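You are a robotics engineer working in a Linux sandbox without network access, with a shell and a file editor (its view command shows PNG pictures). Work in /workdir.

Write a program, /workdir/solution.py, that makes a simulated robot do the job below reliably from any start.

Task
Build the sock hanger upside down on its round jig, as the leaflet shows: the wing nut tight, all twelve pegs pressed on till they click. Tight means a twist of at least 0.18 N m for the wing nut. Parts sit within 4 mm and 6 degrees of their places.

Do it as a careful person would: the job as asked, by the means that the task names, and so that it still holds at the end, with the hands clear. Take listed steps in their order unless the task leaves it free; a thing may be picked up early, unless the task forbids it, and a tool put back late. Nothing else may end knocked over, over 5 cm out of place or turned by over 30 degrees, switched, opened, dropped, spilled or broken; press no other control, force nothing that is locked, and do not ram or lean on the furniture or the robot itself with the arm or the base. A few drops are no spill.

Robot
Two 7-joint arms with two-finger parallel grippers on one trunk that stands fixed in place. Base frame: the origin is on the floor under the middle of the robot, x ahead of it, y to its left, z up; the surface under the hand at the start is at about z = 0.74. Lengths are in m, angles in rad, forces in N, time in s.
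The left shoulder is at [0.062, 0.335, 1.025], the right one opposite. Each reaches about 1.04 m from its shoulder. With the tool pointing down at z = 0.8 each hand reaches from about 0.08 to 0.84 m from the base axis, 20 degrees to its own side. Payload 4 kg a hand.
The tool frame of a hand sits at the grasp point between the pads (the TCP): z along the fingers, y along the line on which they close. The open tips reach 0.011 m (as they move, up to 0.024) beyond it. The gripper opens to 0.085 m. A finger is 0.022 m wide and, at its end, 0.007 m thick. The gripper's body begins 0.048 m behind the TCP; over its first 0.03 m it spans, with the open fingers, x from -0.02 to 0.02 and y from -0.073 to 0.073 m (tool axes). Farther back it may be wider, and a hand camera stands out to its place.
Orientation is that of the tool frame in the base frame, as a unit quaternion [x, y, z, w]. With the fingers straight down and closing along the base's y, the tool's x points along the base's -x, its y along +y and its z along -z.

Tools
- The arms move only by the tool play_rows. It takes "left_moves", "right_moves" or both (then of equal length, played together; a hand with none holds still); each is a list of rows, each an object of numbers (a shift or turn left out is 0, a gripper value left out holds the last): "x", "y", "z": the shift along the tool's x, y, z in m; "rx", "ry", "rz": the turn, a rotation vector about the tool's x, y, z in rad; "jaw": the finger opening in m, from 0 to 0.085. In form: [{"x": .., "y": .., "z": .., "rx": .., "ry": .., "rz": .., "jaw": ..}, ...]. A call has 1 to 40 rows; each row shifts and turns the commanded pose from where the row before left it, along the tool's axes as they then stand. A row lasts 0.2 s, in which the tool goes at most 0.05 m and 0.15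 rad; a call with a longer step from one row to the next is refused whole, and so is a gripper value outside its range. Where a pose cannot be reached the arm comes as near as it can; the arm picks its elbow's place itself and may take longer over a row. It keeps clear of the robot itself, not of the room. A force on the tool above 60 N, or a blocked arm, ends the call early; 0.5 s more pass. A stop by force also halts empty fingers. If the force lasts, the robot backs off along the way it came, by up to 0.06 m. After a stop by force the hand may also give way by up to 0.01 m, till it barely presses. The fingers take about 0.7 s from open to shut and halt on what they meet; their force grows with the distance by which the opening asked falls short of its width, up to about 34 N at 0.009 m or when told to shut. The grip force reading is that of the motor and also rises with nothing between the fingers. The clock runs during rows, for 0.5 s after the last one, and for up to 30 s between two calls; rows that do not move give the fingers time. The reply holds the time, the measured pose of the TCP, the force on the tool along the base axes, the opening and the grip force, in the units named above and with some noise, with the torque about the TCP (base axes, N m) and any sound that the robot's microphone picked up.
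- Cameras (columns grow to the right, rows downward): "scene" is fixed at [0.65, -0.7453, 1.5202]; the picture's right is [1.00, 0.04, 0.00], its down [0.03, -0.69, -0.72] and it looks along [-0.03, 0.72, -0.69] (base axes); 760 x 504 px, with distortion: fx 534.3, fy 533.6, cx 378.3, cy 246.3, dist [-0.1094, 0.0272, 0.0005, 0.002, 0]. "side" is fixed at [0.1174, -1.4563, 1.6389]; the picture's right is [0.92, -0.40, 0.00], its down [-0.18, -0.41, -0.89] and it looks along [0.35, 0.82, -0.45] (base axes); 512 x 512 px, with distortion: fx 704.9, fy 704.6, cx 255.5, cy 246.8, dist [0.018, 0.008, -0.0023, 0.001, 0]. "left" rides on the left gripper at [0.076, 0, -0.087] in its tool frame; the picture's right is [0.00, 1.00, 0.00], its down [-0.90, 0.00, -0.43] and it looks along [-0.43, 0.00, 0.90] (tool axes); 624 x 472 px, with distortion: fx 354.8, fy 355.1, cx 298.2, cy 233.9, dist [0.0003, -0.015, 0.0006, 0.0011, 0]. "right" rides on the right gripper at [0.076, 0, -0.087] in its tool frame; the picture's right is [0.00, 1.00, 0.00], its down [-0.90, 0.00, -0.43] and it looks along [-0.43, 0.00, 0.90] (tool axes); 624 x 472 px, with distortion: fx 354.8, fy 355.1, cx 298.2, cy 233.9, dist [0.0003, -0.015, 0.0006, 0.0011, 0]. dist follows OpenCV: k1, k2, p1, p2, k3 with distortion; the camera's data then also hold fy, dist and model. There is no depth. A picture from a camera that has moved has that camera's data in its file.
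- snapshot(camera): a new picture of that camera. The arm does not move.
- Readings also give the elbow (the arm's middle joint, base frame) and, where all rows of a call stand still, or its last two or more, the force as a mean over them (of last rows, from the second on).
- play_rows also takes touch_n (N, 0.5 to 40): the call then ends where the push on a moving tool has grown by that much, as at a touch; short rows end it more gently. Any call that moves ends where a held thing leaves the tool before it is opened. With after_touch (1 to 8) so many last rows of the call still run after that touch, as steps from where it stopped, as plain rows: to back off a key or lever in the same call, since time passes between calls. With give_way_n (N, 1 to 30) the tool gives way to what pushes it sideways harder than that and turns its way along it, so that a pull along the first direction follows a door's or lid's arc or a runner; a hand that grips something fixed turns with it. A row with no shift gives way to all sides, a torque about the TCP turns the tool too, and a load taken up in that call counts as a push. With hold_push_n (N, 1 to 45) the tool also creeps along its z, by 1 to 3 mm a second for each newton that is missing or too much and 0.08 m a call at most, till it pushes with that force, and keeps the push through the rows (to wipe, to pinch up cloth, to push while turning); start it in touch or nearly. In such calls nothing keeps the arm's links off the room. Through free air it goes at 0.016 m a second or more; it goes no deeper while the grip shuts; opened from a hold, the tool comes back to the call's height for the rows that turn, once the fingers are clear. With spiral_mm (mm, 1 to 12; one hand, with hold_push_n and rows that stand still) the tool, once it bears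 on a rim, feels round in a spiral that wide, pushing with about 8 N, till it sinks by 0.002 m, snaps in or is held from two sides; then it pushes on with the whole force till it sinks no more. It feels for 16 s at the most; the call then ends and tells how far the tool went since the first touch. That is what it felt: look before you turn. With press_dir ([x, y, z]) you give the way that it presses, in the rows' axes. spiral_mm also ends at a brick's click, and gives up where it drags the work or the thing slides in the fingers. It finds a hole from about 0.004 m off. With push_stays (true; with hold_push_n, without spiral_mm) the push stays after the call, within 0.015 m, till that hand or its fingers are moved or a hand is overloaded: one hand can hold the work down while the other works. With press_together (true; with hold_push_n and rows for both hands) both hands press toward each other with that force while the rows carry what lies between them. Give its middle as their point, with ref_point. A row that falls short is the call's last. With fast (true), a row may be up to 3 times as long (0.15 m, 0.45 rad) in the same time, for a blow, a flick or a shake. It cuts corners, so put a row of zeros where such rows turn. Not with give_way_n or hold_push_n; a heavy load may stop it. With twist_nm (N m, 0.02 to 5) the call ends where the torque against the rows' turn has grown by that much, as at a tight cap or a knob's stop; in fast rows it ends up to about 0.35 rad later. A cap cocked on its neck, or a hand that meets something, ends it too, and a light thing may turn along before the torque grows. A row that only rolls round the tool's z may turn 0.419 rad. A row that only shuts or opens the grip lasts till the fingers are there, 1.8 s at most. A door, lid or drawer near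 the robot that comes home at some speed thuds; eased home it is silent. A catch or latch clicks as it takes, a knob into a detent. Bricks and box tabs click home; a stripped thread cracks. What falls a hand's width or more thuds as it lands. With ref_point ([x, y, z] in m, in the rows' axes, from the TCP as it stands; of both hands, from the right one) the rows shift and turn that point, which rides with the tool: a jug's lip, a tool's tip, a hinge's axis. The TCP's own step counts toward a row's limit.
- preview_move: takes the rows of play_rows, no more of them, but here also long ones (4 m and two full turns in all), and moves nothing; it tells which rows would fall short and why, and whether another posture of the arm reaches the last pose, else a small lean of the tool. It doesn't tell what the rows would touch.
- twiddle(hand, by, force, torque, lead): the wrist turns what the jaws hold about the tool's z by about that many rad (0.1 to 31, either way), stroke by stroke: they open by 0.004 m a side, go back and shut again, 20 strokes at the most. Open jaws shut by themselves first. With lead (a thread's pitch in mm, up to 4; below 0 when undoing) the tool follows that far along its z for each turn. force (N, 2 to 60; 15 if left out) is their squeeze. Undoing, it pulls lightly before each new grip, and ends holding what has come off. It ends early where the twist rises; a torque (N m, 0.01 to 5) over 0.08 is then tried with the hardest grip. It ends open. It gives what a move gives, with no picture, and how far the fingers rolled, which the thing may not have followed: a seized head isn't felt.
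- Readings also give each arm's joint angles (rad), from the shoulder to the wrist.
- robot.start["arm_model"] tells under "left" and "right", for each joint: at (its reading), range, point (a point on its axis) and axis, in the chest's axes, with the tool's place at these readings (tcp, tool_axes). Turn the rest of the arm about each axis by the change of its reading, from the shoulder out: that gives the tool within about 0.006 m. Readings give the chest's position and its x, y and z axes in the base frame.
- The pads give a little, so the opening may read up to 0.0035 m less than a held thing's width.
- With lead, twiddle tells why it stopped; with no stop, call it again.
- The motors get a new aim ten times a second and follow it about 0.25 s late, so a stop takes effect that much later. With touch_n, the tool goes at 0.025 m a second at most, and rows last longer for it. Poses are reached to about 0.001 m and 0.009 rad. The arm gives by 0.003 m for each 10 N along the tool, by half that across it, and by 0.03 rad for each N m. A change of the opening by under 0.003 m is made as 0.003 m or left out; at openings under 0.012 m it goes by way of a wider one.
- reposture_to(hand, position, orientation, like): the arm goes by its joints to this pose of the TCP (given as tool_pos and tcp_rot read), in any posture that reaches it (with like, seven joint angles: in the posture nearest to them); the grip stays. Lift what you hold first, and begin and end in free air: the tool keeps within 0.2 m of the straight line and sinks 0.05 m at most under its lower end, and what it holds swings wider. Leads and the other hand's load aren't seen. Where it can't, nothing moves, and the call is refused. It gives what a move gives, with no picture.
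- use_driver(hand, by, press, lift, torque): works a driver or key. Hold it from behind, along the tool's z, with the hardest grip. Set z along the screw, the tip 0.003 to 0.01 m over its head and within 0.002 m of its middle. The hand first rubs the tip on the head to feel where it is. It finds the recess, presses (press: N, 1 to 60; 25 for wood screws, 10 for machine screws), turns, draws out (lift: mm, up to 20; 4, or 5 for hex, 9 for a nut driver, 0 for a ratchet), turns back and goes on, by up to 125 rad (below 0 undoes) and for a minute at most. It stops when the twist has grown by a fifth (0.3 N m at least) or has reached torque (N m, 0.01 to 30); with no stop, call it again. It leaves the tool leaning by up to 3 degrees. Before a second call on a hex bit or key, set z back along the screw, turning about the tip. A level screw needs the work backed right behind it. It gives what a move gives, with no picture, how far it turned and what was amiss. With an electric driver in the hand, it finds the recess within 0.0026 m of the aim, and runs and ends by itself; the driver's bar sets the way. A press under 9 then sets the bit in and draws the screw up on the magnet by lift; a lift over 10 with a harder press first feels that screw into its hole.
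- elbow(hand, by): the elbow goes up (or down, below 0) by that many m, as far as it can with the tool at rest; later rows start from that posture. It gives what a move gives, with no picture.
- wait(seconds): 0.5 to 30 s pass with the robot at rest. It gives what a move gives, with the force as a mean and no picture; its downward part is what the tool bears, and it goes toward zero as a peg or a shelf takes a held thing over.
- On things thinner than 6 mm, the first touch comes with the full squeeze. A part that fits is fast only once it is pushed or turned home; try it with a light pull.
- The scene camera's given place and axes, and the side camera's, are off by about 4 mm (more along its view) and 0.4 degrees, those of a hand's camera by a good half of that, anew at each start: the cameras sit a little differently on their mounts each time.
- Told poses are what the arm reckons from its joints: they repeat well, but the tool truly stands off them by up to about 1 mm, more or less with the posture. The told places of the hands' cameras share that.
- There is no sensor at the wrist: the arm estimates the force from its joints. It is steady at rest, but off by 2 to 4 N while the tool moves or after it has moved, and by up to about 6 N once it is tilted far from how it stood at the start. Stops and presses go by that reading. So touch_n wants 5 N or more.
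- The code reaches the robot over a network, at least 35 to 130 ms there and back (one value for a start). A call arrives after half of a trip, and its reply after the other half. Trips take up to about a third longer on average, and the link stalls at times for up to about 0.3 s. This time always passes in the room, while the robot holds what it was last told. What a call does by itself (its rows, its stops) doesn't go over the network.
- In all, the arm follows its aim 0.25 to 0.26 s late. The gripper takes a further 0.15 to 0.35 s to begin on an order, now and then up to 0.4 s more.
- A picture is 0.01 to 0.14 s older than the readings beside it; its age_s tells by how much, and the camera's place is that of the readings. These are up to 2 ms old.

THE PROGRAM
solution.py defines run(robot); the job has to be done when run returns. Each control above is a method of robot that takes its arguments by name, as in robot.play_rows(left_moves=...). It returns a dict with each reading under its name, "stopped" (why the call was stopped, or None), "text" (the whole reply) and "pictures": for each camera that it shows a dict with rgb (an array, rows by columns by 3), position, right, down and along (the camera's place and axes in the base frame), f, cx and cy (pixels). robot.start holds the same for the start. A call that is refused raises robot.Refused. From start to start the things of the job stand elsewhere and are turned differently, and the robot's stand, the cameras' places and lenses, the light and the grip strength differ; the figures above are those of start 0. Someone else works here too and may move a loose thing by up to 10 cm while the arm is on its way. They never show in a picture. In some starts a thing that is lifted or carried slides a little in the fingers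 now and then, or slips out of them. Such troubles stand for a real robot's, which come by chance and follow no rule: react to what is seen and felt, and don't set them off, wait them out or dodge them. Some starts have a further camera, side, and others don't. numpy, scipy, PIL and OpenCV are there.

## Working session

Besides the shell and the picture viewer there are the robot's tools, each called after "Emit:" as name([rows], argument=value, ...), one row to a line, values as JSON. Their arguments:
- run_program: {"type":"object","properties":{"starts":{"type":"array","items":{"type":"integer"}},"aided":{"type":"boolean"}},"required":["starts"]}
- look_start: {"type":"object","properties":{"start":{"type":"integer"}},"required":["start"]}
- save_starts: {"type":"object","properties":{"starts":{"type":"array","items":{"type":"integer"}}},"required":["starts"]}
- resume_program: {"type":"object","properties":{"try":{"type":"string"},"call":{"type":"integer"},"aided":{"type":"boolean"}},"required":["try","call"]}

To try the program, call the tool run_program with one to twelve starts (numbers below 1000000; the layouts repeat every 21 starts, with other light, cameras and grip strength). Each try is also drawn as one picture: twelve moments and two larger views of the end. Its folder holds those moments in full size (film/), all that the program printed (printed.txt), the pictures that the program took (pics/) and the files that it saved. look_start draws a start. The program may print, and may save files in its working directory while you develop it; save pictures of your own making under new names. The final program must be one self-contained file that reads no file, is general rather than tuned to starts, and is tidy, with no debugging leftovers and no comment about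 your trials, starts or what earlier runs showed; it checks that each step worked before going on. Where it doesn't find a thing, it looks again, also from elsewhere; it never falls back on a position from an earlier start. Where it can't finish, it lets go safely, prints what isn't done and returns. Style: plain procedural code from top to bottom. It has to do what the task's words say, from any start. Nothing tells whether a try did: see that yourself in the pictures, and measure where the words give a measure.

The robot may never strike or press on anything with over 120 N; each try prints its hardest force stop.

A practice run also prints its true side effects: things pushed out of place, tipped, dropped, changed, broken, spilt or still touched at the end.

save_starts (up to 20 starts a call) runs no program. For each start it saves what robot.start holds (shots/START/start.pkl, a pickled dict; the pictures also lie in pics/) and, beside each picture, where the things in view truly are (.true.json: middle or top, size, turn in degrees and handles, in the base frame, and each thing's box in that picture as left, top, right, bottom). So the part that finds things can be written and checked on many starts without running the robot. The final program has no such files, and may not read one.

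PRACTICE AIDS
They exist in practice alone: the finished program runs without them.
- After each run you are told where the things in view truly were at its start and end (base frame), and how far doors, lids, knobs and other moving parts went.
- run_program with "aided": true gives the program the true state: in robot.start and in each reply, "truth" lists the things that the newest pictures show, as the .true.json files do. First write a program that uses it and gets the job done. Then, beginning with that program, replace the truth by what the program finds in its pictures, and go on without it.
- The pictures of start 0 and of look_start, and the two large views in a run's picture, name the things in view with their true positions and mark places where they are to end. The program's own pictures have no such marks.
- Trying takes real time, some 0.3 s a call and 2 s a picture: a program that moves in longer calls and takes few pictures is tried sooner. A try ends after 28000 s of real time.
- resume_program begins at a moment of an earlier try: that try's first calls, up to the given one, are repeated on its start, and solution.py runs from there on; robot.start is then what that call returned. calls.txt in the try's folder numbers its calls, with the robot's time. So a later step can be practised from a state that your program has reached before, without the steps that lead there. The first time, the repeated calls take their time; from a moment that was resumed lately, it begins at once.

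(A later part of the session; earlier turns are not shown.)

```bash
cd /workdir && cat src/e_find.py src/f_plan.py
```

```text
# ---------------------------------------------------------------- keeping track of the hanger

GOOD_FIT = 0.55


def find_hub(job, hand):
    """Finds the hub, and from it and the open pads how this hand's camera really sits."""
    floor = job["table"] + JIG_HEIGHT
    guesses = [job["hub"][:2, 3]] * 2 if "hub" in job else []
    for x, y in guesses + [(0.68, 0), (0.62, 0.15), (0.62, -0.15), (0.78, 0), (0.55, 0)]:
        places = [job["hub"]] if guesses else likely_places(
            look_from(job, hand, np.array([x, y, floor]), 0.3), HUB_DISC, np.eye(4), floor, [])
        guesses = guesses[1:]
        if not places:
            continue
        views = [look_from(job, hand, places[0][:3, 3], 0.17, swing * DEG) for swing in (-50, 50)]
        hub, share = max((locate(views[:1], HUB, places[0] @ spin(turn * DEG), (4, 4, 8, 0.2, 0.2, 6), widths=(20, 10, 5, 2))
                          for turn in range(0, 60, 12)), key=best_fit)

        def frames(x):
            return [frame(six[:3] * MM, six[3:] * DEG) for six in x.reshape(-1, 6)]

        def poses_for(x):
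            shift, mount, *slack = frames(x)
            return ([view["tool"] @ inv(error @ mount) @ inv(view["tool"]) @ hub @ shift for view, error in zip(views, slack)]
                    + [view["tool"] @ inv(mount) for view in views])

        sights = [(view, HUB, [(view["fingers"], view["tool"], False)]) for view in views] + [(view, PADS, []) for view in views]
        spread = np.r_[3, 3, 3, 0.1, 0.1, 3, 2.5, 2.5, 2.5, 0.3, 0.3, 0.3, [0.3, 0.3, 0.3, 0.1, 0.1, 0.05] * 2]
        x, shares, _ = fit(sights, poses_for, spread, (28, 18, 10, 5, 3, 2, 2))
        if shares.min() > GOOD_FIT:
            shift, hand["mount error"], *_ = frames(x)
            job["hub"] = frame((hub @ shift)[:3, 3]) @ spin(yaw_of(hub @ shift))
            job["table"] = job["hub"][2, 3] - JIG_HEIGHT
            job["ceiling"] = job["hub"][2, 3] + BOLT_TOP + 0.008
            return
    raise Stuck("the hub was not found")


def new_place(part, seat, on=None):
    """A place for a part, on the hub or on another part; play is how the part stands off it once it is in."""
    return {"part": part, "seat": seat, "on": on, "play": np.eye(4)}


def where(job, place):
    return where(job, place["on"]) @ place["seat"] @ place["play"] if place else job["hub"]


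def built(job, part):
    return [place for place in job["built"] if place["part"] is part]


def built_bodies(job, besides=None):
    return [(place["part"]["body"], where(job, place)) for place in without(job["built"], besides)]


def jig_body(job, sunk=0.0):
    return JIG, frame(job["hub"][:3, 3] - sunk * UP)


def screening(bodies):
    return [(body, pose, False) for body, pose in bodies]


def follow_hub(job, view, hidden_by=(), widest=16):
    """Notes where the hub now stands in the jig, and the arms and the cover on the hub: all of them have some play.

    They are sought up to widest pixels away. Gives the share of edges that fit, for the hub and for each of those parts.
    """
    places = built(job, ARM) + built(job, COVER)

    def plays_for(x):
        return [frame((a * MM, b * MM, 0), (0, 0, yaw_of(place["play"]) + turn * DEG))
                for place, (a, b, turn) in zip(places, x[4:].reshape(-1, 3))]

    def poses_for(x):
        hub = job["hub"] @ frame(x[:3] * MM, (0, 0, x[3] * DEG))
        return [hub] + [hub @ place["seat"] @ play for place, play in zip(places, plays_for(x))]

    in_front = [(view["fingers"], view["tool"]), *hidden_by]
    sights = [(view, place["part"] if place else HUB, screening(in_front + built_bodies(job, place))) for place in [None] + places]
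    spread = np.r_[1.5, 1.5, 1.2, 1.5, [0.25, 0.25, 1.5] * len(places)]
    x, shares, _ = max((fit(sights, poses_for, spread, widths) for widths in ((6, 3, 2, 2), (widest, widest // 2 + 2, 6, 3, 2, 2))),
                       key=lambda result: result[1].sum())
    if shares.max() > GOOD_FIT:
        job["hub"] = raised(poses_for(x)[0], -x[2] * MM)
        for place, play in zip(places, plays_for(x)):
            place["play"] = play
    return shares


def look_over(job, hand):
    """Looks at the whole hanger from two sides, and from further ones till it has been seen well twice."""
    seen = 0
    for swing in (-60, 60, 0, -100, 100):
        seen += follow_hub(job, look_from(job, hand, job["hub"][:3, 3], 0.24, swing * DEG), widest=30).mean() > 0.45
        if seen == 2:
            return
    raise Stuck("the hanger is no longer seen in its jig")


# ---------------------------------------------------------------- finding loose parts

ON_FLOOR = (3, 3, 0.4, 0.15, 0.15, 5)
ANYHOW = (4, 4, 8, 10, 10, 10)


def middle_of(thing):
    return apply(thing["pose"], thing["part"]["middle"])


def bottom_of(thing):
    return apply(thing["pose"], thing["part"]["body"]["corners"])[:, 2].min()


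def on_jig(job, thing):
    return bottom_of(thing) > job["hub"][2, 3] - 0.02 and off_centre(job, middle_of(thing)) < JIG_RADIUS + 0.01


def off_centre(job, point):
    return length(point[:2] - job["hub"][:2, 3])


def loose(job, part):
    return [thing for thing in job["loose"] if thing["part"] is part]


def loose_bodies(job, besides=None):
    return [(thing["part"]["body"], thing["pose"]) for thing in without(job["loose"], besides)]


def missing(job, part):
    return part["count"] - len(built(job, part)) - len(loose(job, part))


def note_things(job, part, found):
    """Adds finds to the loose things; of two that overlap, the one that fits its pictures better stays.

    An arm on its side also passes for an upright one, but not the other way round, so it is given a start.
    """
    for pose, share in sorted(found, key=best_fit, reverse=True):
        find = {"part": part, "pose": pose, "merit": share + 0.15 * (part is ARM and not is_upright(pose))}
        middle, height = middle_of(find), bottom_of(find) - job["table"] - JIG_HEIGHT * on_jig(job, find)
        if (share < (0.4 if part is PEG and is_upright(pose) else GOOD_FIT)
                or not -5 * MM < height < 0.025 or middle[0] < 0.45 or length(middle[:2]) > 1.05
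                or any(gap_between(part["body"], pose, body, place) < -2.5 * MM for body, place in built_bodies(job))):
            continue
        rivals = [thing for thing in loose(job, part) if gap_between(part["body"], pose, part["body"], thing["pose"]) < -1.5 * MM]
        if all(find["merit"] > thing["merit"] for thing in rivals):
            job["loose"] = functools.reduce(without, rivals, job["loose"]) + [find]


def scan(job, views, part, thorough):
    """Notes the parts of this kind that the views show upright; if thorough, any new ones, however and wherever they lie."""
    known = built_bodies(job) + (loose_bodies(job) if thorough else [])
    rests = part["rests"] if thorough else [np.eye(4)]
    heights = [0] + [BOARD_HEIGHT] * (thorough or part is PEG) + [JIG_HEIGHT] * thorough
    for rest, height, view in itertools.product(rests, heights, views):
        floor, screens, found = job["table"] + height, known + [jig_body(job)] * (height < JIG_HEIGHT), []
        for pose in search(view, part, rest, floor, screens):
            settled, share = locate(views, part, pose, ON_FLOOR, screening(screens), widths=(4, 2, 2))
            found.append((raised(settled, floor - bottom_of({"part": part, "pose": settled})), share))
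            if thorough and share < 0.75:
                propped, share = locate(views, part, pose, ANYHOW, screening(screens), widths=(16, 10, 6, 3, 2, 2))
                found.append((propped, share - 0.1))
        note_things(job, part, found)


def beside_jig(job, hand, ahead, aside):
    """A point of the table on the hand's own side of the jig."""
    return job["hub"][:3, 3] + (ahead, np.sign(hand["shoulder"][1]) * aside, -JIG_HEIGHT)


def lookouts(job, hand):
    """Where to look for a missing part, as (target, swing, pitch): from above, then under the jig, then from aside."""
    centre, side, lost_at = job["hub"][:3, 3], np.sign(hand["shoulder"][1]), job["lost at"]
    targets = [centre] + [beside_jig(job, hand, *place) for place in ((-0.08, 0.26), (0.13, 0.24), (0, 0.45))]
    under = [centre + 0.11 * level_way(side * way * DEG) - JIG_HEIGHT * UP for way in (150, 100, 70)]
    if lost_at is not None:
        targets, under = (sorted(points, key=lambda point: length((point - lost_at)[:2])) for points in (targets, under))
    first = [lost_at] if lost_at is not None and side * lost_at[1] > -JIG_RADIUS else []
    return ([(target, (0, 40, -40)[len(job["tried"]) % 3] * DEG, -22 * DEG) for target in first]
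            + [(target, 0, -22 * DEG) for target in targets]
            + [(target, azimuth(centre - target) - azimuth(hand["shoulder"] - target), 25 * DEG) for target in under]
            + [(target, swing * DEG, -22 * DEG) for target in targets[:3] for swing in (60, -60)])


def hunt(job, hand, part):
    """Looks for the parts of this kind that are missing, first where one was lost, then all round on the hand's side."""
    def look_round(target, swing, pitch, further):
        height = JIG_HEIGHT * (off_centre(job, target) < JIG_RADIUS and target[2] > job["table"] + 0.05)
        target = np.r_[target[:2], job["table"] + height]
        views = [look_from(job, hand, target, job["ceiling"] - target[2] + further, swing, pitch + more * DEG, lean * DEG)
                 for more, lean in ((0, 25), (17, 0), (0, -25))]
        scan(job, views, part, True)

    for target, swing, pitch in lookouts(job, hand):
        if missing(job, part) <= 0:
            break
        known = job["loose"]
        look_round(target, swing, pitch, 0.14 if target is job["lost at"] else 0.19)
        for thing in functools.reduce(without, known, job["loose"]):
            if length((middle_of(thing) - target)[:2]) > 0.05:
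                job["loose"] = without(job["loose"], thing)
                look_round(middle_of(thing), swing, pitch, 0.14)
    job["lost at"] = None


def survey(job, hand, parts):
    """Finds the parts of these kinds that are laid out on the hand's side of the jig."""
    for ahead, aside, pitch in ((-0.08, 0.28, -16), (0.13, 0.26, -24)):
        views = [look_from(job, hand, beside_jig(job, hand, ahead, aside), 0.34, 0, pitch * DEG, lean * DEG)
                 for lean in (0, -20 * np.sign(hand["shoulder"][1]))]
        for part in parts:
            scan(job, views, part, False)
    for part in parts:
        hunt(job, hand, part)


def note_loss(job, position, thing=None):
    job["lost at"], job["loose"] = position, without(job["loose"], thing)


def look_again(job, hand, thing):
    """Refines a loose thing's pose from where the hand stands. False if it is not there."""
    others = screening(built_bodies(job) + ([] if on_jig(job, thing) else [jig_body(job)]))
    others += [(other["part"]["body"], other["pose"], other["part"] is thing["part"]) for other in without(job["loose"], thing)]
    pose, share = locate([look(job, hand)], thing["part"], thing["pose"], ON_FLOOR, others)
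    if share < 0.33:
        note_loss(job, middle_of(thing), thing)
        return False
    thing["pose"] = raised(pose, thing["pose"][2, 3] - pose[2, 3])
    return True


# ---------------------------------------------------------------- choosing grasps

STANDOFF = 0.05
STEEPEST_LEAN = 63 * DEG


def grasp_at(point, lowest, width, opening, yaw, pitch):
    """A way to hold a part: the pads meet it at this point and end at the height lowest (mm, in the part's frame)."""
    aside = 3.5 * np.clip(pitch / 15, -1, 1) * (point[2] - lowest < 8)
    depth = (point[2] - lowest - (8.5 - abs(aside)) * abs(np.sin(pitch * DEG))) / np.cos(pitch * DEG)
    contact = np.array([aside * MM, 0, tip_length(width) - depth * MM])
    return {"grasp": hand_pose(np.array(point) * MM, yaw * DEG, pitch * DEG) @ frame(-contact),
            "contact": contact, "width": width, "opening": opening, "give": 3.5 * MM}


def fitting_grasps(part):
    """The grasps by which a part can be put in its place, the best first."""
    if part is ARM:
        return [grasp_at((48, 0, 6), 2, 0.0128, opening, 0, pitch) for opening in (0.032, 0.022) for pitch in (-5, 5, 15, 20)]
    if part is COVER:
        return [grasp_at((0, 0, 5), 1.5, 0.053, 0.072, yaw, pitch) for pitch in (-10, -20, -28) for yaw in range(0, 360, 15)]
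    if part is NUT:
        return [grasp_at((0, 0, 10), 1.5, 0.0175, 0.036, yaw, 0) for yaw in (0, 180)]
    return [grasp_at((0, 0, 56), 43, 0.0114, 0.028, yaw, pitch) for pitch in (-15, -25, -32, -38) for yaw in (0, 180)]


def rough_grasps(thing):
    """Grasps from all sides on a thing as it lies, roomy and deep ones first. They only serve to move it."""
    pose, dots = thing["pose"], apply(thing["pose"], thing["part"]["body"]["dots"]) / MM
    yaws = yaw_of(pose) + np.arange(0, 360, 15) * DEG
    for (depth, room), grip in itertools.product(((6.3, 13), (6.3, 7), (3.5, 9)), thing["part"]["grips"]):
        point = apply(pose, np.array(grip) * MM) / MM
        lowest = max(bottom_of(thing) / MM + 1.5, point[2] - depth)
        seen = [turned((dots - point)[dots[:, 2] > lowest, :2], -yaw) for yaw in yaws]
        spans = [np.r_[0, flat[np.abs(flat[:, 0]) < 11, 1]] for flat in seen]
        widths = np.array([np.ptp(span) for span in spans])
        squeezed = minimum_filter1d(widths, 5, mode="wrap")
        for k, pitch in itertools.product(np.argsort(widths), (-15, -30, 0, -45, 15, -60)):
            if 3 < widths[k] < min(squeezed[k] + 5, 72):
                centre = point + level_way(yaws[k] + 90 * DEG) * (spans[k].min() + widths[k] / 2)
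                hold = grasp_at(centre, lowest, round(squeezed[k]) * MM, round(widths[k] + room) * MM, yaws[k] / DEG, pitch)
                yield dict(hold, grasp=inv(pose) @ hold["grasp"], give=6 * MM)


def fallen_grasps(thing):
    """Grasps across a part that lies on its side, with the hand at all sorts of leans."""
    (point, width), pose = thing["part"]["pinch"], thing["pose"]
    point = apply(pose, np.array(point) * MM) / MM
    lowest = max(bottom_of(thing) / MM + 1.5, point[2] - 7)
    for pitch, yaw in itertools.product((0,) if thing["part"] is ARM else (-45, -55, -35, -25, -10, 0, 15), (0, 180)):
        hold = grasp_at(point, lowest, width, width + 0.016, azimuth(pose[:3, 2]) / DEG + yaw, pitch)
        yield dict(hold, grasp=inv(pose) @ hold["grasp"], give=6 * MM)


def obstacles(job, thing=None):
    """All that is known to stand about, except this loose thing; what it lies on is set a little lower."""
    jig = jig_body(job, 4 * MM if thing and on_jig(job, thing) else 0)
    return [jig, (HUB["body"], job["hub"])] + built_bodies(job) + job["board"] + loose_bodies(job, thing)


def is_clear(job, body, poses, thing, margin):
    others = obstacles(job, thing)
    return all(gap_between(body, pose, other, place, max(margin, MM)) >= margin for pose in poses for other, place in others)


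def reaches(job, hand, tool, load, limit):
    """Whether the arm is long enough for this pose and the way up from it, and the wrist need not bend too far."""
    return (max(stretch(hand, tool), stretch(hand, raised(tool, carry_lift(job, tool, load)))) < limit
            and outward_lean(hand, tool) < 27 * DEG and -tool[2, 2] > np.cos(STEEPEST_LEAN))


def backed_off(job, tool, distance=STANDOFF):
    """The tool drawn back along its axis by this distance, and further where it reaches under the jig."""
    under = max(JIG_RADIUS + 0.02 - off_centre(job, tool[:3, 3]), 0) * (tool[2, 3] < job["hub"][2, 3])
    return tool @ frame((0, 0, -distance - under))


def way_in_is_clear(job, thing, tool, opening, margin):
    body, ready = hand_shape(opening), backed_off(job, tool)
    above = raised(ready, carry_lift(job, ready, None))
    room = np.where(body["corners"][:, 2] < -0.04, 0.01, -MM)
    return ((apply(tool, body["corners"])[:, 2] > job["table"] + room).all() and is_clear(job, body, [tool], thing, margin)
            and is_clear(job, body, blend(tool, ready, step=0.015) + blend(ready, above, step=0.02), thing, margin))


def way_out(job, hand, thing, hold, limit, margin):
    """The poses by which the hand lifts a loose thing, or None if it cannot take it so."""
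    body, tool, load = thing["part"]["body"], thing["pose"] @ hold["grasp"], dict(hold, part=thing["part"])
    if not (reaches(job, hand, tool, load, limit) and way_in_is_clear(job, thing, tool, hold["opening"], margin)):
        return None
    room = min(gap_between(body, thing["pose"], other, place, 4 * MM) for other, place in obstacles(job, thing)) - MM
    outward = unit((tool[:3, 3] - job["hub"][:3, 3]) * (1, 1, 0))
    for slide in (0, 0.02, 0.04, 0.07, 0.1):
        low = [raised(tool, 3 * MM), frame(slide * outward) @ raised(tool, 3 * MM)]
        high = raised(low[1], carry_lift(job, low[1], load))
        path = blend(*low, step=0.01) + blend(low[1], high, step=0.01)
        if (is_clear(job, body, [step @ inv(hold["grasp"]) for step in path[2:]], thing, min(room, 2 * MM) if slide else room)
                and is_clear(job, hand_shape(hold["width"]), path[::2], thing, min(margin, 2 * MM))):
            return low + [raised(low[1], 0.015)]
    return None


def like_poses(job, place):
    return [where(job, place) @ spin(turn * DEG) for turn in place["part"]["turns"]]


def plan_fitting(job, hand, thing, place, margin):
    """A grasp by which a loose thing can go straight to this place."""
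    part, goals = thing["part"], like_poses(job, place)
    limit = FULL_REACH if part is NUT else EASY_REACH
    for hold in fitting_grasps(part) if is_upright(thing["pose"]) else ():
        if (any(reaches(job, hand, goal @ hold["grasp"], dict(hold, part=part), limit) for goal in goals)
                and way_out(job, hand, thing, hold, EASY_REACH, margin)):
            return hold
    return None


def handy_place(job, hand):
    return beside_jig(job, hand, 0.04, abs(hand["shoulder"][1]))


def free_spots(job, hand, part, pose, room, turns):
    """Where a part, in this attitude but turned by one of the turns, would lie on the table with room round it."""
    points = [beside_jig(job, hand, x, y)
              for x in np.arange(-0.1, 0.15, 0.02) for y in np.arange(0.17, 0.53, 0.025) if np.hypot(x, y) > 0.21]
    thing = {"part": part, "pose": pose}
    centred = frame(-np.r_[middle_of(thing)[:2], bottom_of(thing)]) @ pose
    for point in sorted(points, key=lambda point: length(point - handy_place(job, hand))):
        for turn in turns:
            spot = {"part": part, "pose": frame(point) @ spin(turn * DEG) @ centred, "merit": 1.0}
            if is_clear(job, part["body"], [spot["pose"]], spot, room):
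                yield spot


def righted(pose, slack=0.0):
    """The pose, tipped back the shortest way till it is upright but for slack."""
    tilt = np.arccos(np.clip(pose[2, 2], -1, 1))
    return frame(rotvec=unit(np.cross(pose[:3, 2], UP)) * max(tilt - slack, 0)) @ pose


def was_tried(job, tool):
    return any(length(tool[:3, 3] - other[:3, 3]) < 6 * MM and length(rotvec_of(inv(tool) @ other)) < 20 * DEG for other in job["tried"])


def usable(job, hand, thing, holds, margin):
    """The first few of the holds by which the hand can lift the thing and which have not failed on it before."""
    holds = (hold for hold in holds if not was_tried(job, thing["pose"] @ hold["grasp"]))
    return list(itertools.islice((hold for hold in holds if way_out(job, hand, thing, hold, EASY_REACH, margin)), 12))


def spot_for(job, hand, thing, holds, pose, suits):
    """One of the holds, and a spot that suits, on which the hand can set the thing down in the attitude of this pose.

    The fingers are kept from pointing along the forearm there, where the wrist may flip over.
    """
    job = dict(job, loose=without(job["loose"], thing))
    upward = [hold for hold in holds if -(pose @ hold["grasp"])[2, 2] > np.cos(STEEPEST_LEAN)]
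    for spot in free_spots(job, hand, thing["part"], pose, 0.015, (0, 30, -30, 60, -60, 90, -90, 135, -135, 180)) if upward else ():
        fitting = [hold for hold in upward if reaches(job, hand, spot["pose"] @ hold["grasp"], None, EASY_REACH)
                   and outward_lean(hand, spot["pose"] @ hold["grasp"]) > -31 * DEG]
        for hold in fitting if fitting and suits(job, spot) else ():
            if way_out(job, hand, spot, hold, EASY_REACH, 0.01):
                return hold, spot
    return None


def plan_shift(job, hand, thing, place, margin):
    """A grasp and a spot by which an awkward thing can be set upright where it is easy to take.

    A fallen one that cannot be stood up from where it lies is first laid down where it can.
    """
    def easy_to_take(job, spot):
        return not is_upright(spot["pose"], 2 * DEG) or plan_fitting(job, hand, spot, place, 0.01)

    def stand_up(job, thing, margin=0.01):
        upright = righted(thing["pose"], thing["part"]["slack"] * DEG)
        holds = [hold for hold in fallen_grasps(thing) if -(upright @ hold["grasp"])[2, 2] > np.cos(STEEPEST_LEAN)]
        return spot_for(job, hand, thing, usable(job, hand, thing, holds, margin), upright, easy_to_take)

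    if is_upright(thing["pose"]):
        holds = usable(job, hand, thing, itertools.chain(fitting_grasps(thing["part"]), rough_grasps(thing)), margin)
        return spot_for(job, hand, thing, holds, righted(thing["pose"]), easy_to_take)
    return stand_up(job, thing, margin) or spot_for(
        job, hand, thing, usable(job, hand, thing, itertools.chain(fallen_grasps(thing), rough_grasps(thing)), margin),
        thing["pose"], stand_up)


def plan_drag(job, hand, thing):
    """A pose in which the shut fingertips press on a low thing, and the shift that draws it into the open."""
    def room_after(pull, heights):
        return min(gap_between(body, raised(frame(pull) @ pose, height), other, place, 0.06)
                   for height in heights for other, place in obstacles(job, thing)[int(on_jig(job, thing)):])

    body, pose, middle = thing["part"]["body"], thing["pose"], middle_of(thing)
    if middle[2] > bottom_of(thing) + 0.02:
        return None
    above = middle + 0.014 * level_way(azimuth(middle - job["hub"][:3, 3])) * (thing["part"] is COVER) + 0.1 * UP
    point = above - UP * min(first_hit(body, apply(inv(pose), above), apply(inv(pose), [above - UP]))[0], 0.1)
    least = min(room_after(0 * UP, [0]) - MM, 2 * MM)
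    pulls = [reach * level_way(way * DEG) for reach in (0.06, 0.03) for way in range(0, 360, 20)]
    pulls = [pull for pull in pulls if all(room_after(pull * k, [0]) > least for k in (0.25, 0.5, 0.75, 1)) and (
        off_centre(job, middle + pull) < JIG_RADIUS - 0.03 if on_jig(job, thing)
        else off_centre(job, middle + pull) > min(off_centre(job, middle) + 0.015, 0.25) and (middle + pull)[0] > 0.53)]
    pulls.sort(key=lambda pull: 0.5 * length(middle + pull - handy_place(job, hand)) * (not on_jig(job, thing)) - room_after(pull, [0, 0.075]))
    for lean, way, yaw in itertools.product((10, 20, 28, 36, 45, 53, 60), range(0, 360, 20), range(0, 360, 30)) if pulls else ():
        tool = join(np.r_[0, 0, 0, lean * DEG * level_way(way * DEG)[:2], yaw * DEG])
        tips = apply(tool, [(x, y, tip_length(0)) for x in (-0.011, 0.011) for y in (-0.007, 0.007)])
        tool[:3, 3] = point - tips[tips[:, 2] < tips[:, 2].min() + MM].mean(0)
        if (reaches(job, hand, tool, None, EASY_REACH) and not was_tried(job, tool)
                and way_in_is_clear(job, thing, raised(tool, 3 * MM), 0.0, 3 * MM)):
            for pull in pulls[:8]:
                path = [frame(pull * k) @ raised(tool, 3 * MM) for k in (1, 0.7, 0.35)]
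                if (reaches(job, hand, path[0], None, EASY_REACH) and is_clear(job, hand_shape(0.0), path, thing, 3 * MM)
                        and way_in_is_clear(job, thing, path[0], 0.0, 3 * MM)):
                    return tool, pull
    return None
```

```bash
cd /workdir && cat src/g_handle.py src/h_job.py
```

```text
# ---------------------------------------------------------------- taking and carrying parts

FIRMLY_HELD = (0.8, 0.4, 0.4, 0.5, 0.4, 0.5)
SLID = (4, 0.3, 4, 0.4, 8, 0.6)
SLIDING_WAY = np.array([(0.0, 1.0)])  # a part that slides between the pads moves up or down in the picture
TOUCH = 14


def let_go(job, hand):
    set_jaw(job, hand, hand["load"]["opening"])
    hand["load"] = None
    move(job, hand, within_reach(hand, backed_off(job, hand["pose"], 0.03)))


def still_holds(job, hand):
    """Whether the load is still between the fingers; if not, the hand opens and counts as empty."""
    load = hand["load"]
    if load and (abs(hand["opening"] - load["width"]) > load["give"] or hand["opening"] < 1.5 * MM):
        note_loss(job, hand["pose"][:3, 3])
        let_go(job, hand)
    return bool(hand["load"])


def pick_up(job, hand, thing, hold, margin):
    """Looks at the thing from close by, goes down round it, grips and lifts it. False if the hand ends empty."""
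    travel(job, hand, backed_off(job, thing["pose"] @ hold["grasp"]), hold["opening"])
    path = look_again(job, hand, thing) and way_out(job, hand, thing, hold, FULL_REACH, margin - MM)
    tool = thing["pose"] @ hold["grasp"]
    if path:
        job["loose"] = without(job["loose"], thing)
        hand["load"] = dict(hold, part=thing["part"])
        move(job, hand, tool @ frame((0, 0, -0.035)))
        move(job, hand, tool @ frame((0, 0, -0.004)), touch_n=TOUCH)
        if length(hand["pose"][:3, 3] - tool[:3, 3]) > 7 * MM:
            note_loss(job, middle_of(thing))
            let_go(job, hand)
    if hand["load"]:
        move(job, hand, tool)
        hand["load"]["grasp"] = hold["grasp"] @ frame((inv(tool) @ hand["pose"])[:3, 3] * (1, 0, 1))
        set_jaw(job, hand, 0.0)
    if still_holds(job, hand):
        move(job, hand, *path, step=0.025)
    if not still_holds(job, hand):
        job["tried"].append(tool)
    return bool(hand["load"])


def spare_height(job, pose, load):
    """How far the hand and its load could come down from this pose and still pass over what stands near."""
    points = apply(pose, np.r_[hand_shape(load["width"])["dots"], apply(inv(load["grasp"]), load["part"]["body"]["dots"])])
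    spare = points[:, 2].min() - job["table"] - 0.02
    for body, place in obstacles(job):
        corners = apply(place, body["corners"])
        middle = (corners.min(0) + corners.max(0))[:2] / 2
        near = length(points[:, :2] - middle) < length(corners[:, :2] - middle).max() + 0.025
        spare = min(spare, points[near, 2].min(initial=np.inf) - corners[:, 2].max())
    return spare - 0.015


def carry(job, hand, goal):
    """Takes the load to above the goal, no higher than it has to go, so that it cannot fall far. False if it is lost."""
    poses = way_across(job, hand, goal)
    level = max(goal[2, 3], *(pose[2, 3] - spare_height(job, pose, hand["load"]) for pose in poses))
    move(job, hand, *(raised(pose, min(level - pose[2, 3], 0)) for pose in poses))
    if still_holds(job, hand) and turn_wrist_back(job, hand):
        move(job, hand, *way_across(job, hand, goal))
    return still_holds(job, hand)


def carry_to_jig(job, hand, goal):
    """Turns the load beside the jig and takes it over the rim from there, well away from the table's edge."""
    here, gate = hand["pose"][:3, 3], beside_jig(job, hand, 0.04, 0.26)
    gate = np.array([max(here[0], gate[0]), max(here[1], gate[1], key=abs), job["table"]])
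    return ((off_centre(job, here) < JIG_RADIUS or carry(job, hand, frame(gate - goal[:3, 3]) @ goal))
            and carry(job, hand, goal))


def put_down(job, hand, spot, in_doubt=False):
    """Lowers the load onto a spot till it touches the table, and lets go. Unless surely upright, it is looked for afresh."""
    tool = spot["pose"] @ hand["load"]["grasp"]
    if carry(job, hand, tool):
        move(job, hand, raised(tool, 0.015))
    if still_holds(job, hand):
        move(job, hand, raised(tool, -1.5 * MM), touch_n=TOUCH)
    if still_holds(job, hand):
        let_go(job, hand)
        job["loose"].append(spot)
        if in_doubt or not is_upright(spot["pose"], 2 * DEG):
            note_loss(job, middle_of(spot), spot)


def give_back(job, hand):
    """Puts a load that cannot be fitted as it is held back on the table, so that it can be taken afresh."""
    load = hand["load"]
    spots = list(free_spots(job, hand, load["part"], righted(hand["pose"] @ inv(load["grasp"])), 0.02, range(0, 360, 45)))
    spot = next((spot for spot in spots if way_out(job, hand, spot, load, EASY_REACH, 0.01)), spots[0])
    put_down(job, hand, spot, in_doubt=True)


def drag(job, hand, thing, tool, pull):
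    """Presses the shut fingertips on a thing and draws it along."""
    expected = middle_of(thing)
    travel(job, hand, backed_off(job, tool), 0.0)
    if look_again(job, hand, thing) and length(middle_of(thing) - expected) < 5 * MM:
        move(job, hand, raised(tool, 5 * MM), touch_n=TOUCH)
        move(job, hand, raised(tool, -5 * MM), step=0.002, touch_n=6)
        pressing = raised(hand["pose"], -1.5 * MM)
        move(job, hand, pressing, frame(pull) @ pressing, step=0.008)
        move(job, hand, backed_off(job, hand["pose"]))
        note_loss(job, expected + pull, thing)
    job["tried"].append(tool)


def work_on(job, hand, things, places):
    """Picks one of the things up for one of the places, which it gives; failing that, makes one easier to take.

    Gives None if the hand ends empty, and False if there is nothing that it can do.
    """
    for margin in (3 * MM, MM):
        for thing, place in itertools.product(things, places):
            if hold := plan_fitting(job, hand, thing, place, margin):
                return place if pick_up(job, hand, thing, hold, margin) else None
        for thing in things:
            if plan := plan_shift(job, hand, thing, places[0], margin):
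                return put_down(job, hand, plan[1]) if pick_up(job, hand, thing, plan[0], margin) else None
    for thing in things:
        if plan := plan_drag(job, hand, thing):
            return drag(job, hand, thing, *plan)
    return False


def fetch(job, hand, places):
    """Picks up a part for one of the places and gives that place; None if this hand cannot get one."""
    part, dead_ends = places[0]["part"], 0
    for _ in range(12):
        if job["lost at"] is not None:
            hunt(job, hand, part)
        things = sorted(loose(job, part), key=lambda thing: off_centre(job, middle_of(thing)))
        outcome = work_on(job, hand, [thing for thing in things if on_jig(job, thing)], places)
        if outcome is False:
            outcome = work_on(job, hand, [thing for thing in things if not on_jig(job, thing)], places)
        if outcome:
            return outcome
        if outcome is False and dead_ends:
            break
        if outcome is False:
            dead_ends += 1
            note_loss(job, middle_of(things[0]) if things else job["hub"][:3, 3], things[0] if things else None)
    return None


def sight(job, hand):
    """Measures, in one picture, how the load lies in the fingers and where the hanger stands. False unless both are seen."""
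    view, load = look(job, hand), hand["load"]
    expected, pivot = view["tool"] @ inv(load["grasp"]), view["tool"] @ frame(load["contact"])
    held, share = locate([view], load["part"], expected, FIRMLY_HELD, pivot=pivot, widths=(6, 3, 2, 2), ways=SLIDING_WAY)
    if share < (0.5 if load["part"] is PEG else 0.7):
        seeds = [pivot @ frame(rotvec=(0, turn * DEG, 0)) @ inv(pivot) @ expected for turn in (0, -12, 12)]
        slid, slid_share = max((locate([view], load["part"], seed, SLID, pivot=pivot, widths=widths, ways=SLIDING_WAY)
                                for seed in seeds for widths in ((10, 6, 3, 2, 2), (30, 16, 8, 4, 2, 2))), key=best_fit)
        if slid_share > max(0.7, share + 0.2):
            held, share = slid, slid_share
    if share > 0.25:
        load["grasp"] = inv(held) @ view["tool"]
    return follow_hub(job, view, [(load["part"]["body"], held)]).max() > 0.35 and share > 0.25


def off_place(job, hand, place):
    """How the load stands off its place: sideways, in height and in angle."""
    relative = inv(where(job, place)) @ hand["pose"] @ inv(hand["load"]["grasp"])
    return length(relative[:2, 3]), relative[2, 3], length(rotvec_of(relative))


def line_up(job, hand, place, height):
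    """Brings the load to this height straight over its place. False if that fails; the load may then be lost."""
    def goal():
        return raised(where(job, place), height) @ hand["load"]["grasp"]

    if not carry_to_jig(job, hand, raised(goal(), 0.02)):
        return False
    for attempt in range(7):
        if not (still_holds(job, hand) and sight(job, hand) and reaches(job, hand, goal(), None, FULL_REACH + 8 * MM)):
            return False
        aside, above, angle = off_place(job, hand, place)
        if aside < (0.3 + 0.2 * attempt) * MM and abs(above - height) < 2 * MM and angle < 1.5 * DEG:
            return True
        move(job, hand, raised(goal(), hand["pose"][2, 3] - goal()[2, 3]), goal(), step=0.015)
    return False


# ---------------------------------------------------------------- the steps of the leaflet

NUT_SEAT = ARM_HEIGHT + COVER_HEIGHT
THREAD = 7.5 * MM
WING_CLEARANCE = 0.056
TWIST = 0.35
EASE = 0.45
ON_BOLT = (1.5, 1.5, 1.5, 0.3, 0.3, 10)
GIVE_WAY = 0.6 * MM  # for each newton of side force on a peg


def is_in_place(job, hand, place):
    """Whether the part that the hand has just let go is seen in its place; in doubt, it looks from elsewhere too."""
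    part = place["part"]
    for swing in (None, -60, 60):
        view = look(job, hand) if swing is None else look_from(job, hand, where(job, place)[:3, 3], 0.2, swing * DEG)
        follow_hub(job, view, [(part["body"], where(job, place))])
        pose, share = locate([view], part, where(job, place), (1, 1, 1, 1, 1, 3), screening(built_bodies(job)))
        off = inv(where(job, place)) @ pose
        if share > 0.35 and length(off[:3, 3]) < 3.5 * MM and length(rotvec_of(off)[:2]) < 4 * DEG:
            return True
    note_loss(job, where(job, place)[:3, 3])
    return False


def lower_into(job, hand, place):
    """Lowers the load over a pin or the bolt till it rests in its place, and lets go there."""
    top = ARM_HEIGHT if place["part"] is ARM else BOLT_TOP
    for _ in range(3):
        if not line_up(job, hand, place, top - place["seat"][2, 3] + 4 * MM):
            return False
        move(job, hand, raised(where(job, place), -MM) @ hand["load"]["grasp"], touch_n=TOUCH)
        if not still_holds(job, hand):
            return False
        sight(job, hand)
        aside, above, angle = off_place(job, hand, place)
        if aside < 2.5 * MM and above < 4 * MM and angle < 6 * DEG:
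            let_go(job, hand)
            return True
    return False


def lay_in(job, hand, place):
    return lower_into(job, hand, place) and is_in_place(job, hand, place)


def nudge(job, hand, pose):
    """Closes the fingers on the end of an arm so as to bring it to this pose, and opens them again."""
    holds = [grasp_at((98, 0, 6), 3, 0.0128, 0.05, yaw, pitch) for pitch in (-5, -15, -25, -35) for yaw in (0, 180)]
    for tool in [pose @ hold["grasp"] for hold in holds if reaches(job, hand, pose @ hold["grasp"], None, EASY_REACH)][:1]:
        travel(job, hand, raised(tool, 0.025), 0.05)
        if not move(job, hand, tool, touch_n=TOUCH)["stopped"]:
            set_jaw(job, hand, 0.011)
            set_jaw(job, hand, 0.05)


def straighten_arms(job, hand):
    """Turning the nut turns the hub a little under the arms; nudges them back in line, first one way and then the other.

    The whole hanger gives way within its play in the jig, so each nudge goes as much further as the last fell short.
    """
    look_over(job, hand)
    for sense in (1, -1):
        aims = {}
        for _ in range(5):
            askew = [(k, arm) for k, arm in enumerate(built(job, ARM)) if sense * yaw_of(arm["play"]) > 1.5 * DEG]
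            if not askew:
                break
            for k, arm in askew:
                aim = aims.get(k, where(job, arm)) @ spin(-yaw_of(arm["play"]))
                aims[k] = where(job, arm) @ spin(np.clip(yaw_of(inv(where(job, arm)) @ aim), -9 * DEG, 9 * DEG))
                nudge(job, hand, aims[k])
            look_over(job, hand)


def tighten(job, hand, idle):
    """Turns on in small steps till the twist, read at rest, stays well above the one asked for."""
    twists = [idle]
    while min(twists[-2:]) < idle + TWIST and len(twists) < 12:
        twists.append(play(job, hand, [{"rz": 0.1}] + [{"x": 0.0}] * 4)[hand["name"] + "_moment"][2])
    return min(twists[-2:]) >= idle + TWIST


def screw_on(job, hand, place):
    """Sets the nut on the bolt and turns it, half a turn at a time, till it is tight.

    Each stroke turns about a point halfway back to where the hub stood, so that the hub does not wander in the jig.
    When the nut first bears on the cover, it is eased a little while the arms are set straight.
    """
    home, grip_height = job["hub"][:3, 3], hand["load"]["grasp"][2, 3]
    start_yaw = bearing(hand, hand_pose(home, 0)) + 1.5 * np.pi
    place["seat"] = frame((NUT_SEAT + THREAD) * UP)
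    place["seat"] = place["seat"] @ spin(start_yaw - split(where(job, place) @ hand["load"]["grasp"])[5])
    if not lower_into(job, hand, place):
        return False
    nut, idle_twists, straight, tight = where(job, place), [], False, False
    for _ in range(30):
        set_jaw(job, hand, WING_CLEARANCE)
        view = look(job, hand)
        nut, share = max((locate([view], NUT, nut @ spin(turn * DEG), ON_BOLT) for turn in (0, -25, 25)), key=best_fit)
        height = nut[2, 3] - home[2] - NUT_SEAT
        if not tight and (share < 0.3 or length(nut[:2, 3] - home[:2]) > 7 * MM):
            note_loss(job, home)
            return False
        follow_hub(job, view, [(NUT["body"], nut)])
        if tight and height > 3 * MM:
            raise Stuck("the wing nut jams above the cover")
        if tight:
            place["seat"] = frame(NUT_SEAT * UP) @ spin(yaw_of(nut) - yaw_of(job["hub"]))
            return True
        yaw = nearest_turn(yaw_of(nut), start_yaw, np.pi)
        roll(job, hand, wound_yaw(hand) - yaw)
        move(job, hand, hand_pose(np.r_[(nut[:2, 3] + home[:2]) / 2, nut[2, 3] + grip_height], yaw))
        set_jaw(job, hand, 0.0)
        push = {"hold_push_n": 5} if height > THREAD - 1.5 * MM else {}
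        reply = roll(job, hand, yaw - start_yaw + np.pi, twist_nm=0.35, **push)
        if not reply["stopped"]:
            idle_twists.append(reply[hand["name"] + "_moment"][2])
        elif straight:
            tight = tighten(job, hand, np.median(idle_twists or [0.1]))
        elif height < 3.5 * MM:
            roll(job, hand, -EASE)
            set_jaw(job, hand, WING_CLEARANCE)
            grip, straight = hand["pose"], True
            straighten_arms(job, hand)
            travel(job, hand, grip, WING_CLEARANCE)
        nut = frame(nut[:3, 3], (0, 0, wound_yaw(hand)))
    raise Stuck("the wing nut does not run down its thread")


def clicked(job):
    return "snap" in job["heard"] or "click" in job["heard"]


def press(job, hand, place, shift):
    """Presses the held peg down in steps, this far beside its place, till it clicks; then eases off.

    The arm bends under the push, so each step also sets the peg upright again and gives way to the side force.
    """
    start, aim, idle = hand["pose"], hand["pose"], hand["force"]
    steps = [shift - off_place(job, hand, place)[1] * UP] + [-0.005 * UP] * 16
    for step in steps:
        foot = frame((aim @ inv(hand["load"]["grasp"]))[:3, 3])
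        righting = foot @ frame(rotvec=rotvec_of(start @ inv(hand["pose"])) * (1, 1, 0)) @ inv(foot)
        goal = frame(step + GIVE_WAY * (hand["force"] - idle) * (1, 1, 0)) @ righting @ aim
        stopped = play(job, hand, rows_through(aim, [goal], 0.004) + [{"x": 0.0}] * 2)["stopped"]
        aim = hand["pose"] if stopped else goal
        aside, above, _ = off_place(job, hand, place)
        if stopped or clicked(job) or hand["force"][2] - idle[2] > 52 or (aside > 6 * MM and above > 6 * MM) or above < -8 * MM:
            break
    play(job, hand, rows_through(aim, [hand["pose"]], 0.01) + [{"x": 0.0}] * 2)


def press_on(job, hand, place):
    """Presses the held peg on its stud till it clicks, and lets go. Where it does not, it tries a little to each side."""
    job["heard"] = ""
    for x, y in [(0, 0), (0, 0), (1.5, 0), (-1.5, 0), (0, 1.5), (0, -1.5)]:
        if not line_up(job, hand, place, STUD_TOP - ARM_HEIGHT + 0.01):
            return False
        press(job, hand, place, np.array([x, y, 0]) * MM)
        if clicked(job):
            let_go(job, hand)
            return is_in_place(job, hand, place)
        move(job, hand, raised(hand["pose"], 0.02), step=0.004)
        if not still_holds(job, hand):
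            return False
    return False


def fill(job, places, put_in):
    """Fetches a part for each of the places, the farthest first, and puts it in."""
    part, changes = places[0]["part"], 0
    for _ in range(len(places) + 8):
        hand = job["hand"]
        places.sort(key=lambda place: -length(apply(where(job, place), part["middle"]) - hand["shoulder"]))
        place = fetch(job, hand, places)
        if not place:
            if changes == 2:
                raise Stuck(f"no further {part['name']} was found where it can be picked up")
            change_hands(job)
            changes += 1
            continue
        easiest = min(like_poses(job, place), key=lambda pose: stretch(hand, pose @ hand["load"]["grasp"]))
        place["seat"] = inv(where(job, place["on"])) @ easiest
        if put_in(job, hand, place):
            job["built"].append(place)
            places = without(places, place)
        else:
            if hand["load"]:
                give_back(job, hand)
            look_over(job, hand)
        if not places:
            return
    raise Stuck(f"the next {part['name']} does not go into its place")


def work_with(job, name):
    if job["hand"] is not job[name]:
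        change_hands(job)
    return job["hand"]


def build(job):
    for name, parts in (("left", [ARM]), ("right", [PEG, COVER, NUT])):
        find_hub(job, work_with(job, name))
        survey(job, job["hand"], parts)
    job["board"] = [(BOARD_PATCH, frame(peg["pose"][:3, 3])) for peg in loose(job, PEG) if bottom_of(peg) > job["table"] + 5 * MM]
    work_with(job, "left")
    fill(job, [new_place(ARM, spin(k * 60 * DEG) @ frame((PIN_RADIUS, 0, 0))) for k in range(6)], lay_in)
    work_with(job, "right")
    fill(job, [new_place(COVER, frame(ARM_HEIGHT * UP))], lay_in)
    work_with(job, "right")
    fill(job, [new_place(NUT, frame((NUT_SEAT + THREAD) * UP))], screw_on)
    straighten_arms(job, work_with(job, "right"))
    job["ceiling"] = job["hub"][2, 3] + ARM_HEIGHT + PEG_HEIGHT + 0.008
    for stud in STUDS:
        work_with(job, "right")
        fill(job, [new_place(PEG, frame((stud, 0, ARM_HEIGHT)), arm) for arm in built(job, ARM)], press_on)


def new_job(robot):
    job = {"robot": robot, "table": 0.74, "ceiling": 0.9, "loose": [], "built": [], "board": [], "heard": "",
           "lost at": None, "tried": []}
    for name in ("left", "right"):
        model = robot.start["arm_model"][name]
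        job[name] = {"name": name, "load": None, "mount error": np.eye(4), "model": model,
                     "shoulder": np.array(robot.start["chest position"]) + np.array(model["point"][0]) * (1, 1, 0),
                     "roll sense": -np.sign(np.dot(model["axis"][6], model["tool_axes"][2]))}
    job["hand"] = job["left"]
    take_readings(job, robot.start)
    return job


def run(robot):
    job = new_job(robot)
    try:
        build(job)
    except (Stuck, robot.Refused) as trouble:
        undone = [f"{part['count'] - len(built(job, part))} x {part['name']}"
                  for part in (ARM, COVER, NUT, PEG) if len(built(job, part)) < part["count"]]
        print(f"Stopped, because {trouble}. Not fitted: {', '.join(undone)}.")
        if still_holds(job, job["hand"]):
            give_back(job, job["hand"])
    park(job, job["hand"])
```

```bash
cd /workdir && cat src/z_debug.py && cat tmp/drop.py && cat tmp/body.py && ls runs | tail -30 && ls runs/030_start53 | head -80
```

```text
# ================================================================ debug only
import pickle, sys, io, time as _time, traceback, base64
np.set_printoptions(precision=1, suppress=True, linewidth=200)
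_LIMIT = 6000; _T0 = _time.time(); _LOG = open('log.txt', 'w'); _T = {'views': [], 'fits': [], 'calls': 0, 'depth': 0}
def log(*a): print('%4d' % _T['calls'], *a, file=_LOG, flush=True)
def p6(T): return np.r_[T[:3, 3] / MM, Rotation.from_matrix(T[:3, :3]).as_euler('ZYX') / DEG]
def t6(T): return p6(T @ DOWNWARD) * [1, 1, 1, 1, -1, 1]
_CONST = {k: v for k, v in list(globals().items()) if isinstance(v, dict) and k.isupper() and not k.startswith('_')}
_CONST.update({k + '.body': v['body'] for k, v in list(_CONST.items()) if 'body' in v})
class _P(pickle.Pickler):
    def persistent_id(self, o):
        if isinstance(o, _Proxy): return 'robot'
        if isinstance(o, dict):
            for k, v in _CONST.items():
                if v is o: return k
def _load(f, robot=None):
    class U(pickle.Unpickler):
        def persistent_load(self, k): return robot if k == 'robot' else _CONST[k]
    return U(f).load()
class _Proxy:
    def __init__(s, r): s._r = r; s.start = r.start; s.Refused = r.Refused
    def __getattr__(s, n):
        f = getattr(s._r, n)
        def g(**k):
            assert _time.time() - _T0 < _LIMIT, 'dev limit'
            _T['calls'] += 1; r = f(**k); _T['last'] = r
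            if n not in ('snapshot', 'preview_move'):
                hs = [h for h in ('left', 'right') if h + '_moves' in k or k.get('hand') == h] or ['right']; h = hs[0]
                known = ('time', 'chest', 'left_', 'right_', 'stopped')
                extra = [l for l in r['text'].split('\n') if not l.startswith(known) and 'joints allow' not in l]
                T = frame(r[h + '_tool_pos'], Rotation.from_quat(r[h + '_tcp_rot']).as_rotvec())
                log('   ', n[:4], h[0], len(k.get(h + '_moves', [])), t6(T), 'F', r[h + '_force'], 'Mz', r[h + '_moment'][2], 'w %.1f' % (r[h + '_opening'] / MM), 'j7', r[h + '_joint angles'][6],
                    't', r['time'], 'W%d' % (_time.time() - _T0), 'q%.1f/%.1f/%.1f' % tuple(r[h + '_joint angles'][i] for i in (2, 4, 5)), {a: b for a, b in k.items() if 'moves' not in a} or '', r['stopped'] or '', extra or '')
            return r
        return g
_make_view = make_view
def make_view(picture, hand):
    v = _make_view(picture, hand); v['id'] = len(_T['views'])
    _T['views'].append((dict(picture), hand['mount error'], hand['opening'], _T['calls'])); return v
_locate = locate
def locate(views, part, pose, spread, others=(), pivot=None, **k):
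    out, share = _locate(views, part, pose, spread, others, pivot, **k)
    if not _T['depth']:
        _T['fits'].append(dict(views=[v['id'] for v in views], part=part, pose=pose, spread=spread, others=others, pivot=pivot, k=k, out=out, share=share))
        ref = pivot if pivot is not None else frame(pose[:3, 3])
        log('  fit#%d v%d' % (len(_T['fits']) - 1, views[0]['id']), part['name'], 'held' if pivot is not None else '', p6(out), 'd', p6(inv(ref) @ out @ inv(pose) @ ref), 'share %.2f' % share)
    return out, share
def _wrap(name, quiet=False, after=None):
    if name not in globals(): return
    f = globals()[name]
    def g(*a, **k):
        if not quiet: log('>', name, *[x.get('name') or x.get('part', {}).get('name', '') for x in a if isinstance(x, dict) and 'robot' not in x])
        _T['depth'] += quiet
        try: r = f(*a, **k)
        finally: _T['depth'] -= quiet
        if after: after(r, *a)
        return r
    globals()[name] = g
def _save(job, tag):
    _P(open('job_%04d_%s.pkl' % (_T['calls'], tag), 'wb')).dump(job)
def _loose(job): return [(t['part']['name'][0] + ('' if is_upright(t['pose']) else '/%d' % (np.arccos(t['pose'][2, 2]) / DEG)), *np.round(np.r_[middle_of(t)[:2] / MM, bottom_of(t) / MM, p6(t['pose'])[3]]).astype(int).tolist(), round(float(t.get('merit',0)), 2)) for t in job['loose']]
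_wrap('search', True); _wrap('scan', True, lambda r, job, views, part, th: log('  scan v%d' % views[0]['id'], part['name'], th, 'missing', missing(job, part), 'W%d' % (_time.time() - _T0)))
_wrap('find_hub', True, lambda r, job, hand: (log('hub', p6(job['hub']), 'mount', p6(hand['mount error'])), _save(job, 'hub')))
_wrap('hunt', False, lambda r, job, hand, part: (log('loose', [t for t in _loose(job) if t[0][0] == part['name'][0]]), _save(job, 'hunt')))
_wrap('survey', False, lambda r, job, *a: (log('loose', [t for t in _loose(job) if t[0][0] in [p['name'][0] for p in a[1]]]), _save(job, 'survey')))
_wrap('fetch', False, lambda r, job, *a: _save(job, 'fetch'))
_wrap('note_loss', False, lambda r, job, *a: print('loss', _T['calls'], end='; '))
_wrap('follow_hub', True, lambda r, job, view, *a: log('  hub v%d' % view['id'], p6(job['hub'])[[0, 1, 3]], np.array([yaw_of(t['play']) / DEG for t in built(job, ARM)]), 's', ''.join('%d' % min(9, s * 10) for s in r)))
_wrap('press', True, lambda r, job, hand, place, f: log('  pressed', np.array(off_place(job, hand, place)) / (MM, MM, DEG), '%.1f' % (off_place(job, hand, place)[1] / MM), job['heard']))
_wrap('line_up', False, lambda r, job, hand, place, h: log('  lined', r, np.array(off_place(job, hand, place)) / (MM, MM, DEG) if hand['load'] else ''))
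_wrap('is_in_place', False, lambda r, *a: log('  in place', r))
for _n in ('pick_up', 'put_down', 'give_back', 'let_go', 'drag', 'press_on', 'change_hands', 'look_over'): _wrap(_n)
for _n in ('fill', 'straighten_arms'): _wrap(_n, False, lambda r, job, *a, n=_n: _save(job, n))
_run = run
def _finish():
    _P(open('trace.pkl', 'wb')).dump({'views': _T['views'], 'fits': _T['fits']})
def _resume(robot, blob, calls):
    job = _load(io.BytesIO(base64.b64decode(blob)), robot); _T['calls'] = calls
    for t in job['loose']: t.setdefault('merit', t.get('share'))
    for h in ('left', 'right'): job[h].setdefault('model', _MODEL[h])
    robot.start.setdefault('chest position', [0, 0, 1.025])
    if 'left_tool_pos' in robot.start: take_readings(job, robot.start)
    return job
def run(robot):
    try: (_body if '_body' in globals() else _run)(_Proxy(robot))
    except Exception: log(traceback.format_exc()); print(traceback.format_exc().splitlines()[-1][:100])
    finally: _finish()

_RATES = {'arm': 0.15, 'cover': 0.3, 'wing nut': 0.5, 'peg': 0.25}; _MOST = {'arm': 1, 'cover': 1, 'wing nut': 1, 'peg': 3}
_carry = carry; _D = {}
def carry(job, hand, goal):
    global move
    load = hand['load']
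    if 'rng' not in _D: _D['rng'] = np.random.default_rng(int(job['robot'].start['pictures']['scene']['rgb'].sum()))
    key = load['part']['name']
    if _D['rng'].random() < _RATES[key] / 2 and _D.get(key, 0) < _MOST[key]:
        _D[key] = _D.get(key, 0) + 1; keep = move
        def move(job, hand, *poses, **k):
            global move
            move = keep
            rows = rows_through(hand['pose'], poses); n = int(_D['rng'].uniform(0, 1) * max(len(rows) - 4, 1))
            rows[n]['jaw'] = load['opening']; play(job, hand, rows[:n + 4]); log('DROP', key, t6(hand['pose'])); print('DROP', key, _T['calls'], end='; ')
            return set_jaw(job, hand, 0.0)
        try: return _carry(job, hand, goal)
        finally: move = keep
    return _carry(job, hand, goal)
hand=right; home=[-0.215,0.463,-0.775,1.354,0.319,1.454,2.597]
def J(tag): log(tag,np.array(_T['last']['right_joint angles']).tolist(),_T['last']['right_elbow'])
log('start',robot.start['right_joint angles'],robot.start['right_elbow'])
move(job,hand,raised(hand['pose'],0.12)); J('up')
def tryrep(pose,like,tag):
    try:
        r=robot.reposture_to(hand='right',position=pose[:3,3].tolist(),orientation=Rotation.from_matrix(pose[:3,:3]).as_quat().tolist(),like=like); take_readings(job,r); J(tag); return True
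    except robot.Refused as e: log(tag,'refused',str(e)[:400]); return False
like=[0,0.3,0,1.6,0,1.0,0]
move(job,hand,frame(np.array([0.6,-0.36,1.08])-hand['pose'][:3,3])@hand['pose']); J('moved')
ok=tryrep(hand_pose((0.6,-0.36,1.08),np.pi),like,'vertical')
if not ok: ok=tryrep(hand_pose((0.6,-0.36,1.08),np.pi,-45*DEG),like,'leaned')
if not ok:
    p=hand_pose((0.66,-0.36,1.05),np.pi,-45*DEG)@spin(-(split(hand['pose'])[5]-np.pi))
    move(job,hand,p); J('leaned by rows')
    ok=tryrep(hand_pose((0.66,-0.36,1.05),np.pi,-45*DEG),like,'leaned2')
park(job,hand); J('parked')
027_start40
027_start42
027_start43
027_start8
028_start8
029_start15
029_start21
029_start35
029_start38
029_start39
029_start44
029_start45
029_start46
029_start47
029_start48
029_start49
029_start8
030_start50
030_start51
030_start52
030_start53
030_start54
030_start55
030_start56
030_start57
030_start58
030_start59
030_start60
030_start61
031_start53
calls.txt
film
film.png
job_0006_hub.pkl
job_0014_hunt.pkl
job_0014_survey.pkl
job_0019_hub.pkl
job_0027_hunt.pkl
job_0027_survey.pkl
job_0035_fetch.pkl
job_0054_fetch.pkl
job_0081_hunt.pkl
job_0088_fetch.pkl
job_0127_hunt.pkl
job_0134_fetch.pkl
job_0151_fetch.pkl
job_0180_fetch.pkl
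job_0218_hunt.pkl
job_0225_fetch.pkl
job_0237_fill.pkl
job_0245_fetch.pkl
job_0257_fill.pkl
job_0264_fetch.pkl
job_0283_hunt.pkl
job_0290_fetch.pkl
job_0477_straighten_arms.pkl
job_0496_fill.pkl
job_0500_straighten_arms.pkl
job_0507_fetch.pkl
job_0527_fetch.pkl
job_0548_fetch.pkl
job_0569_hunt.pkl
job_0576_fetch.pkl
job_0603_hunt.pkl
job_0610_fetch.pkl
job_0633_fetch.pkl
job_0657_fetch.pkl
job_0675_fetch.pkl
job_0690_hunt.pkl
job_0709_fetch.pkl
job_0729_hunt.pkl
job_0736_fetch.pkl
job_0749_fill.pkl
job_0756_fetch.pkl
job_0781_fetch.pkl
job_0804_fetch.pkl
job_0824_hunt.pkl
job_0831_fetch.pkl
job_0864_hunt.pkl
job_0882_hunt.pkl
job_0906_hunt.pkl
job_0925_fetch.pkl
log.txt
pics
printed.txt
solution.py
trace.pkl
```

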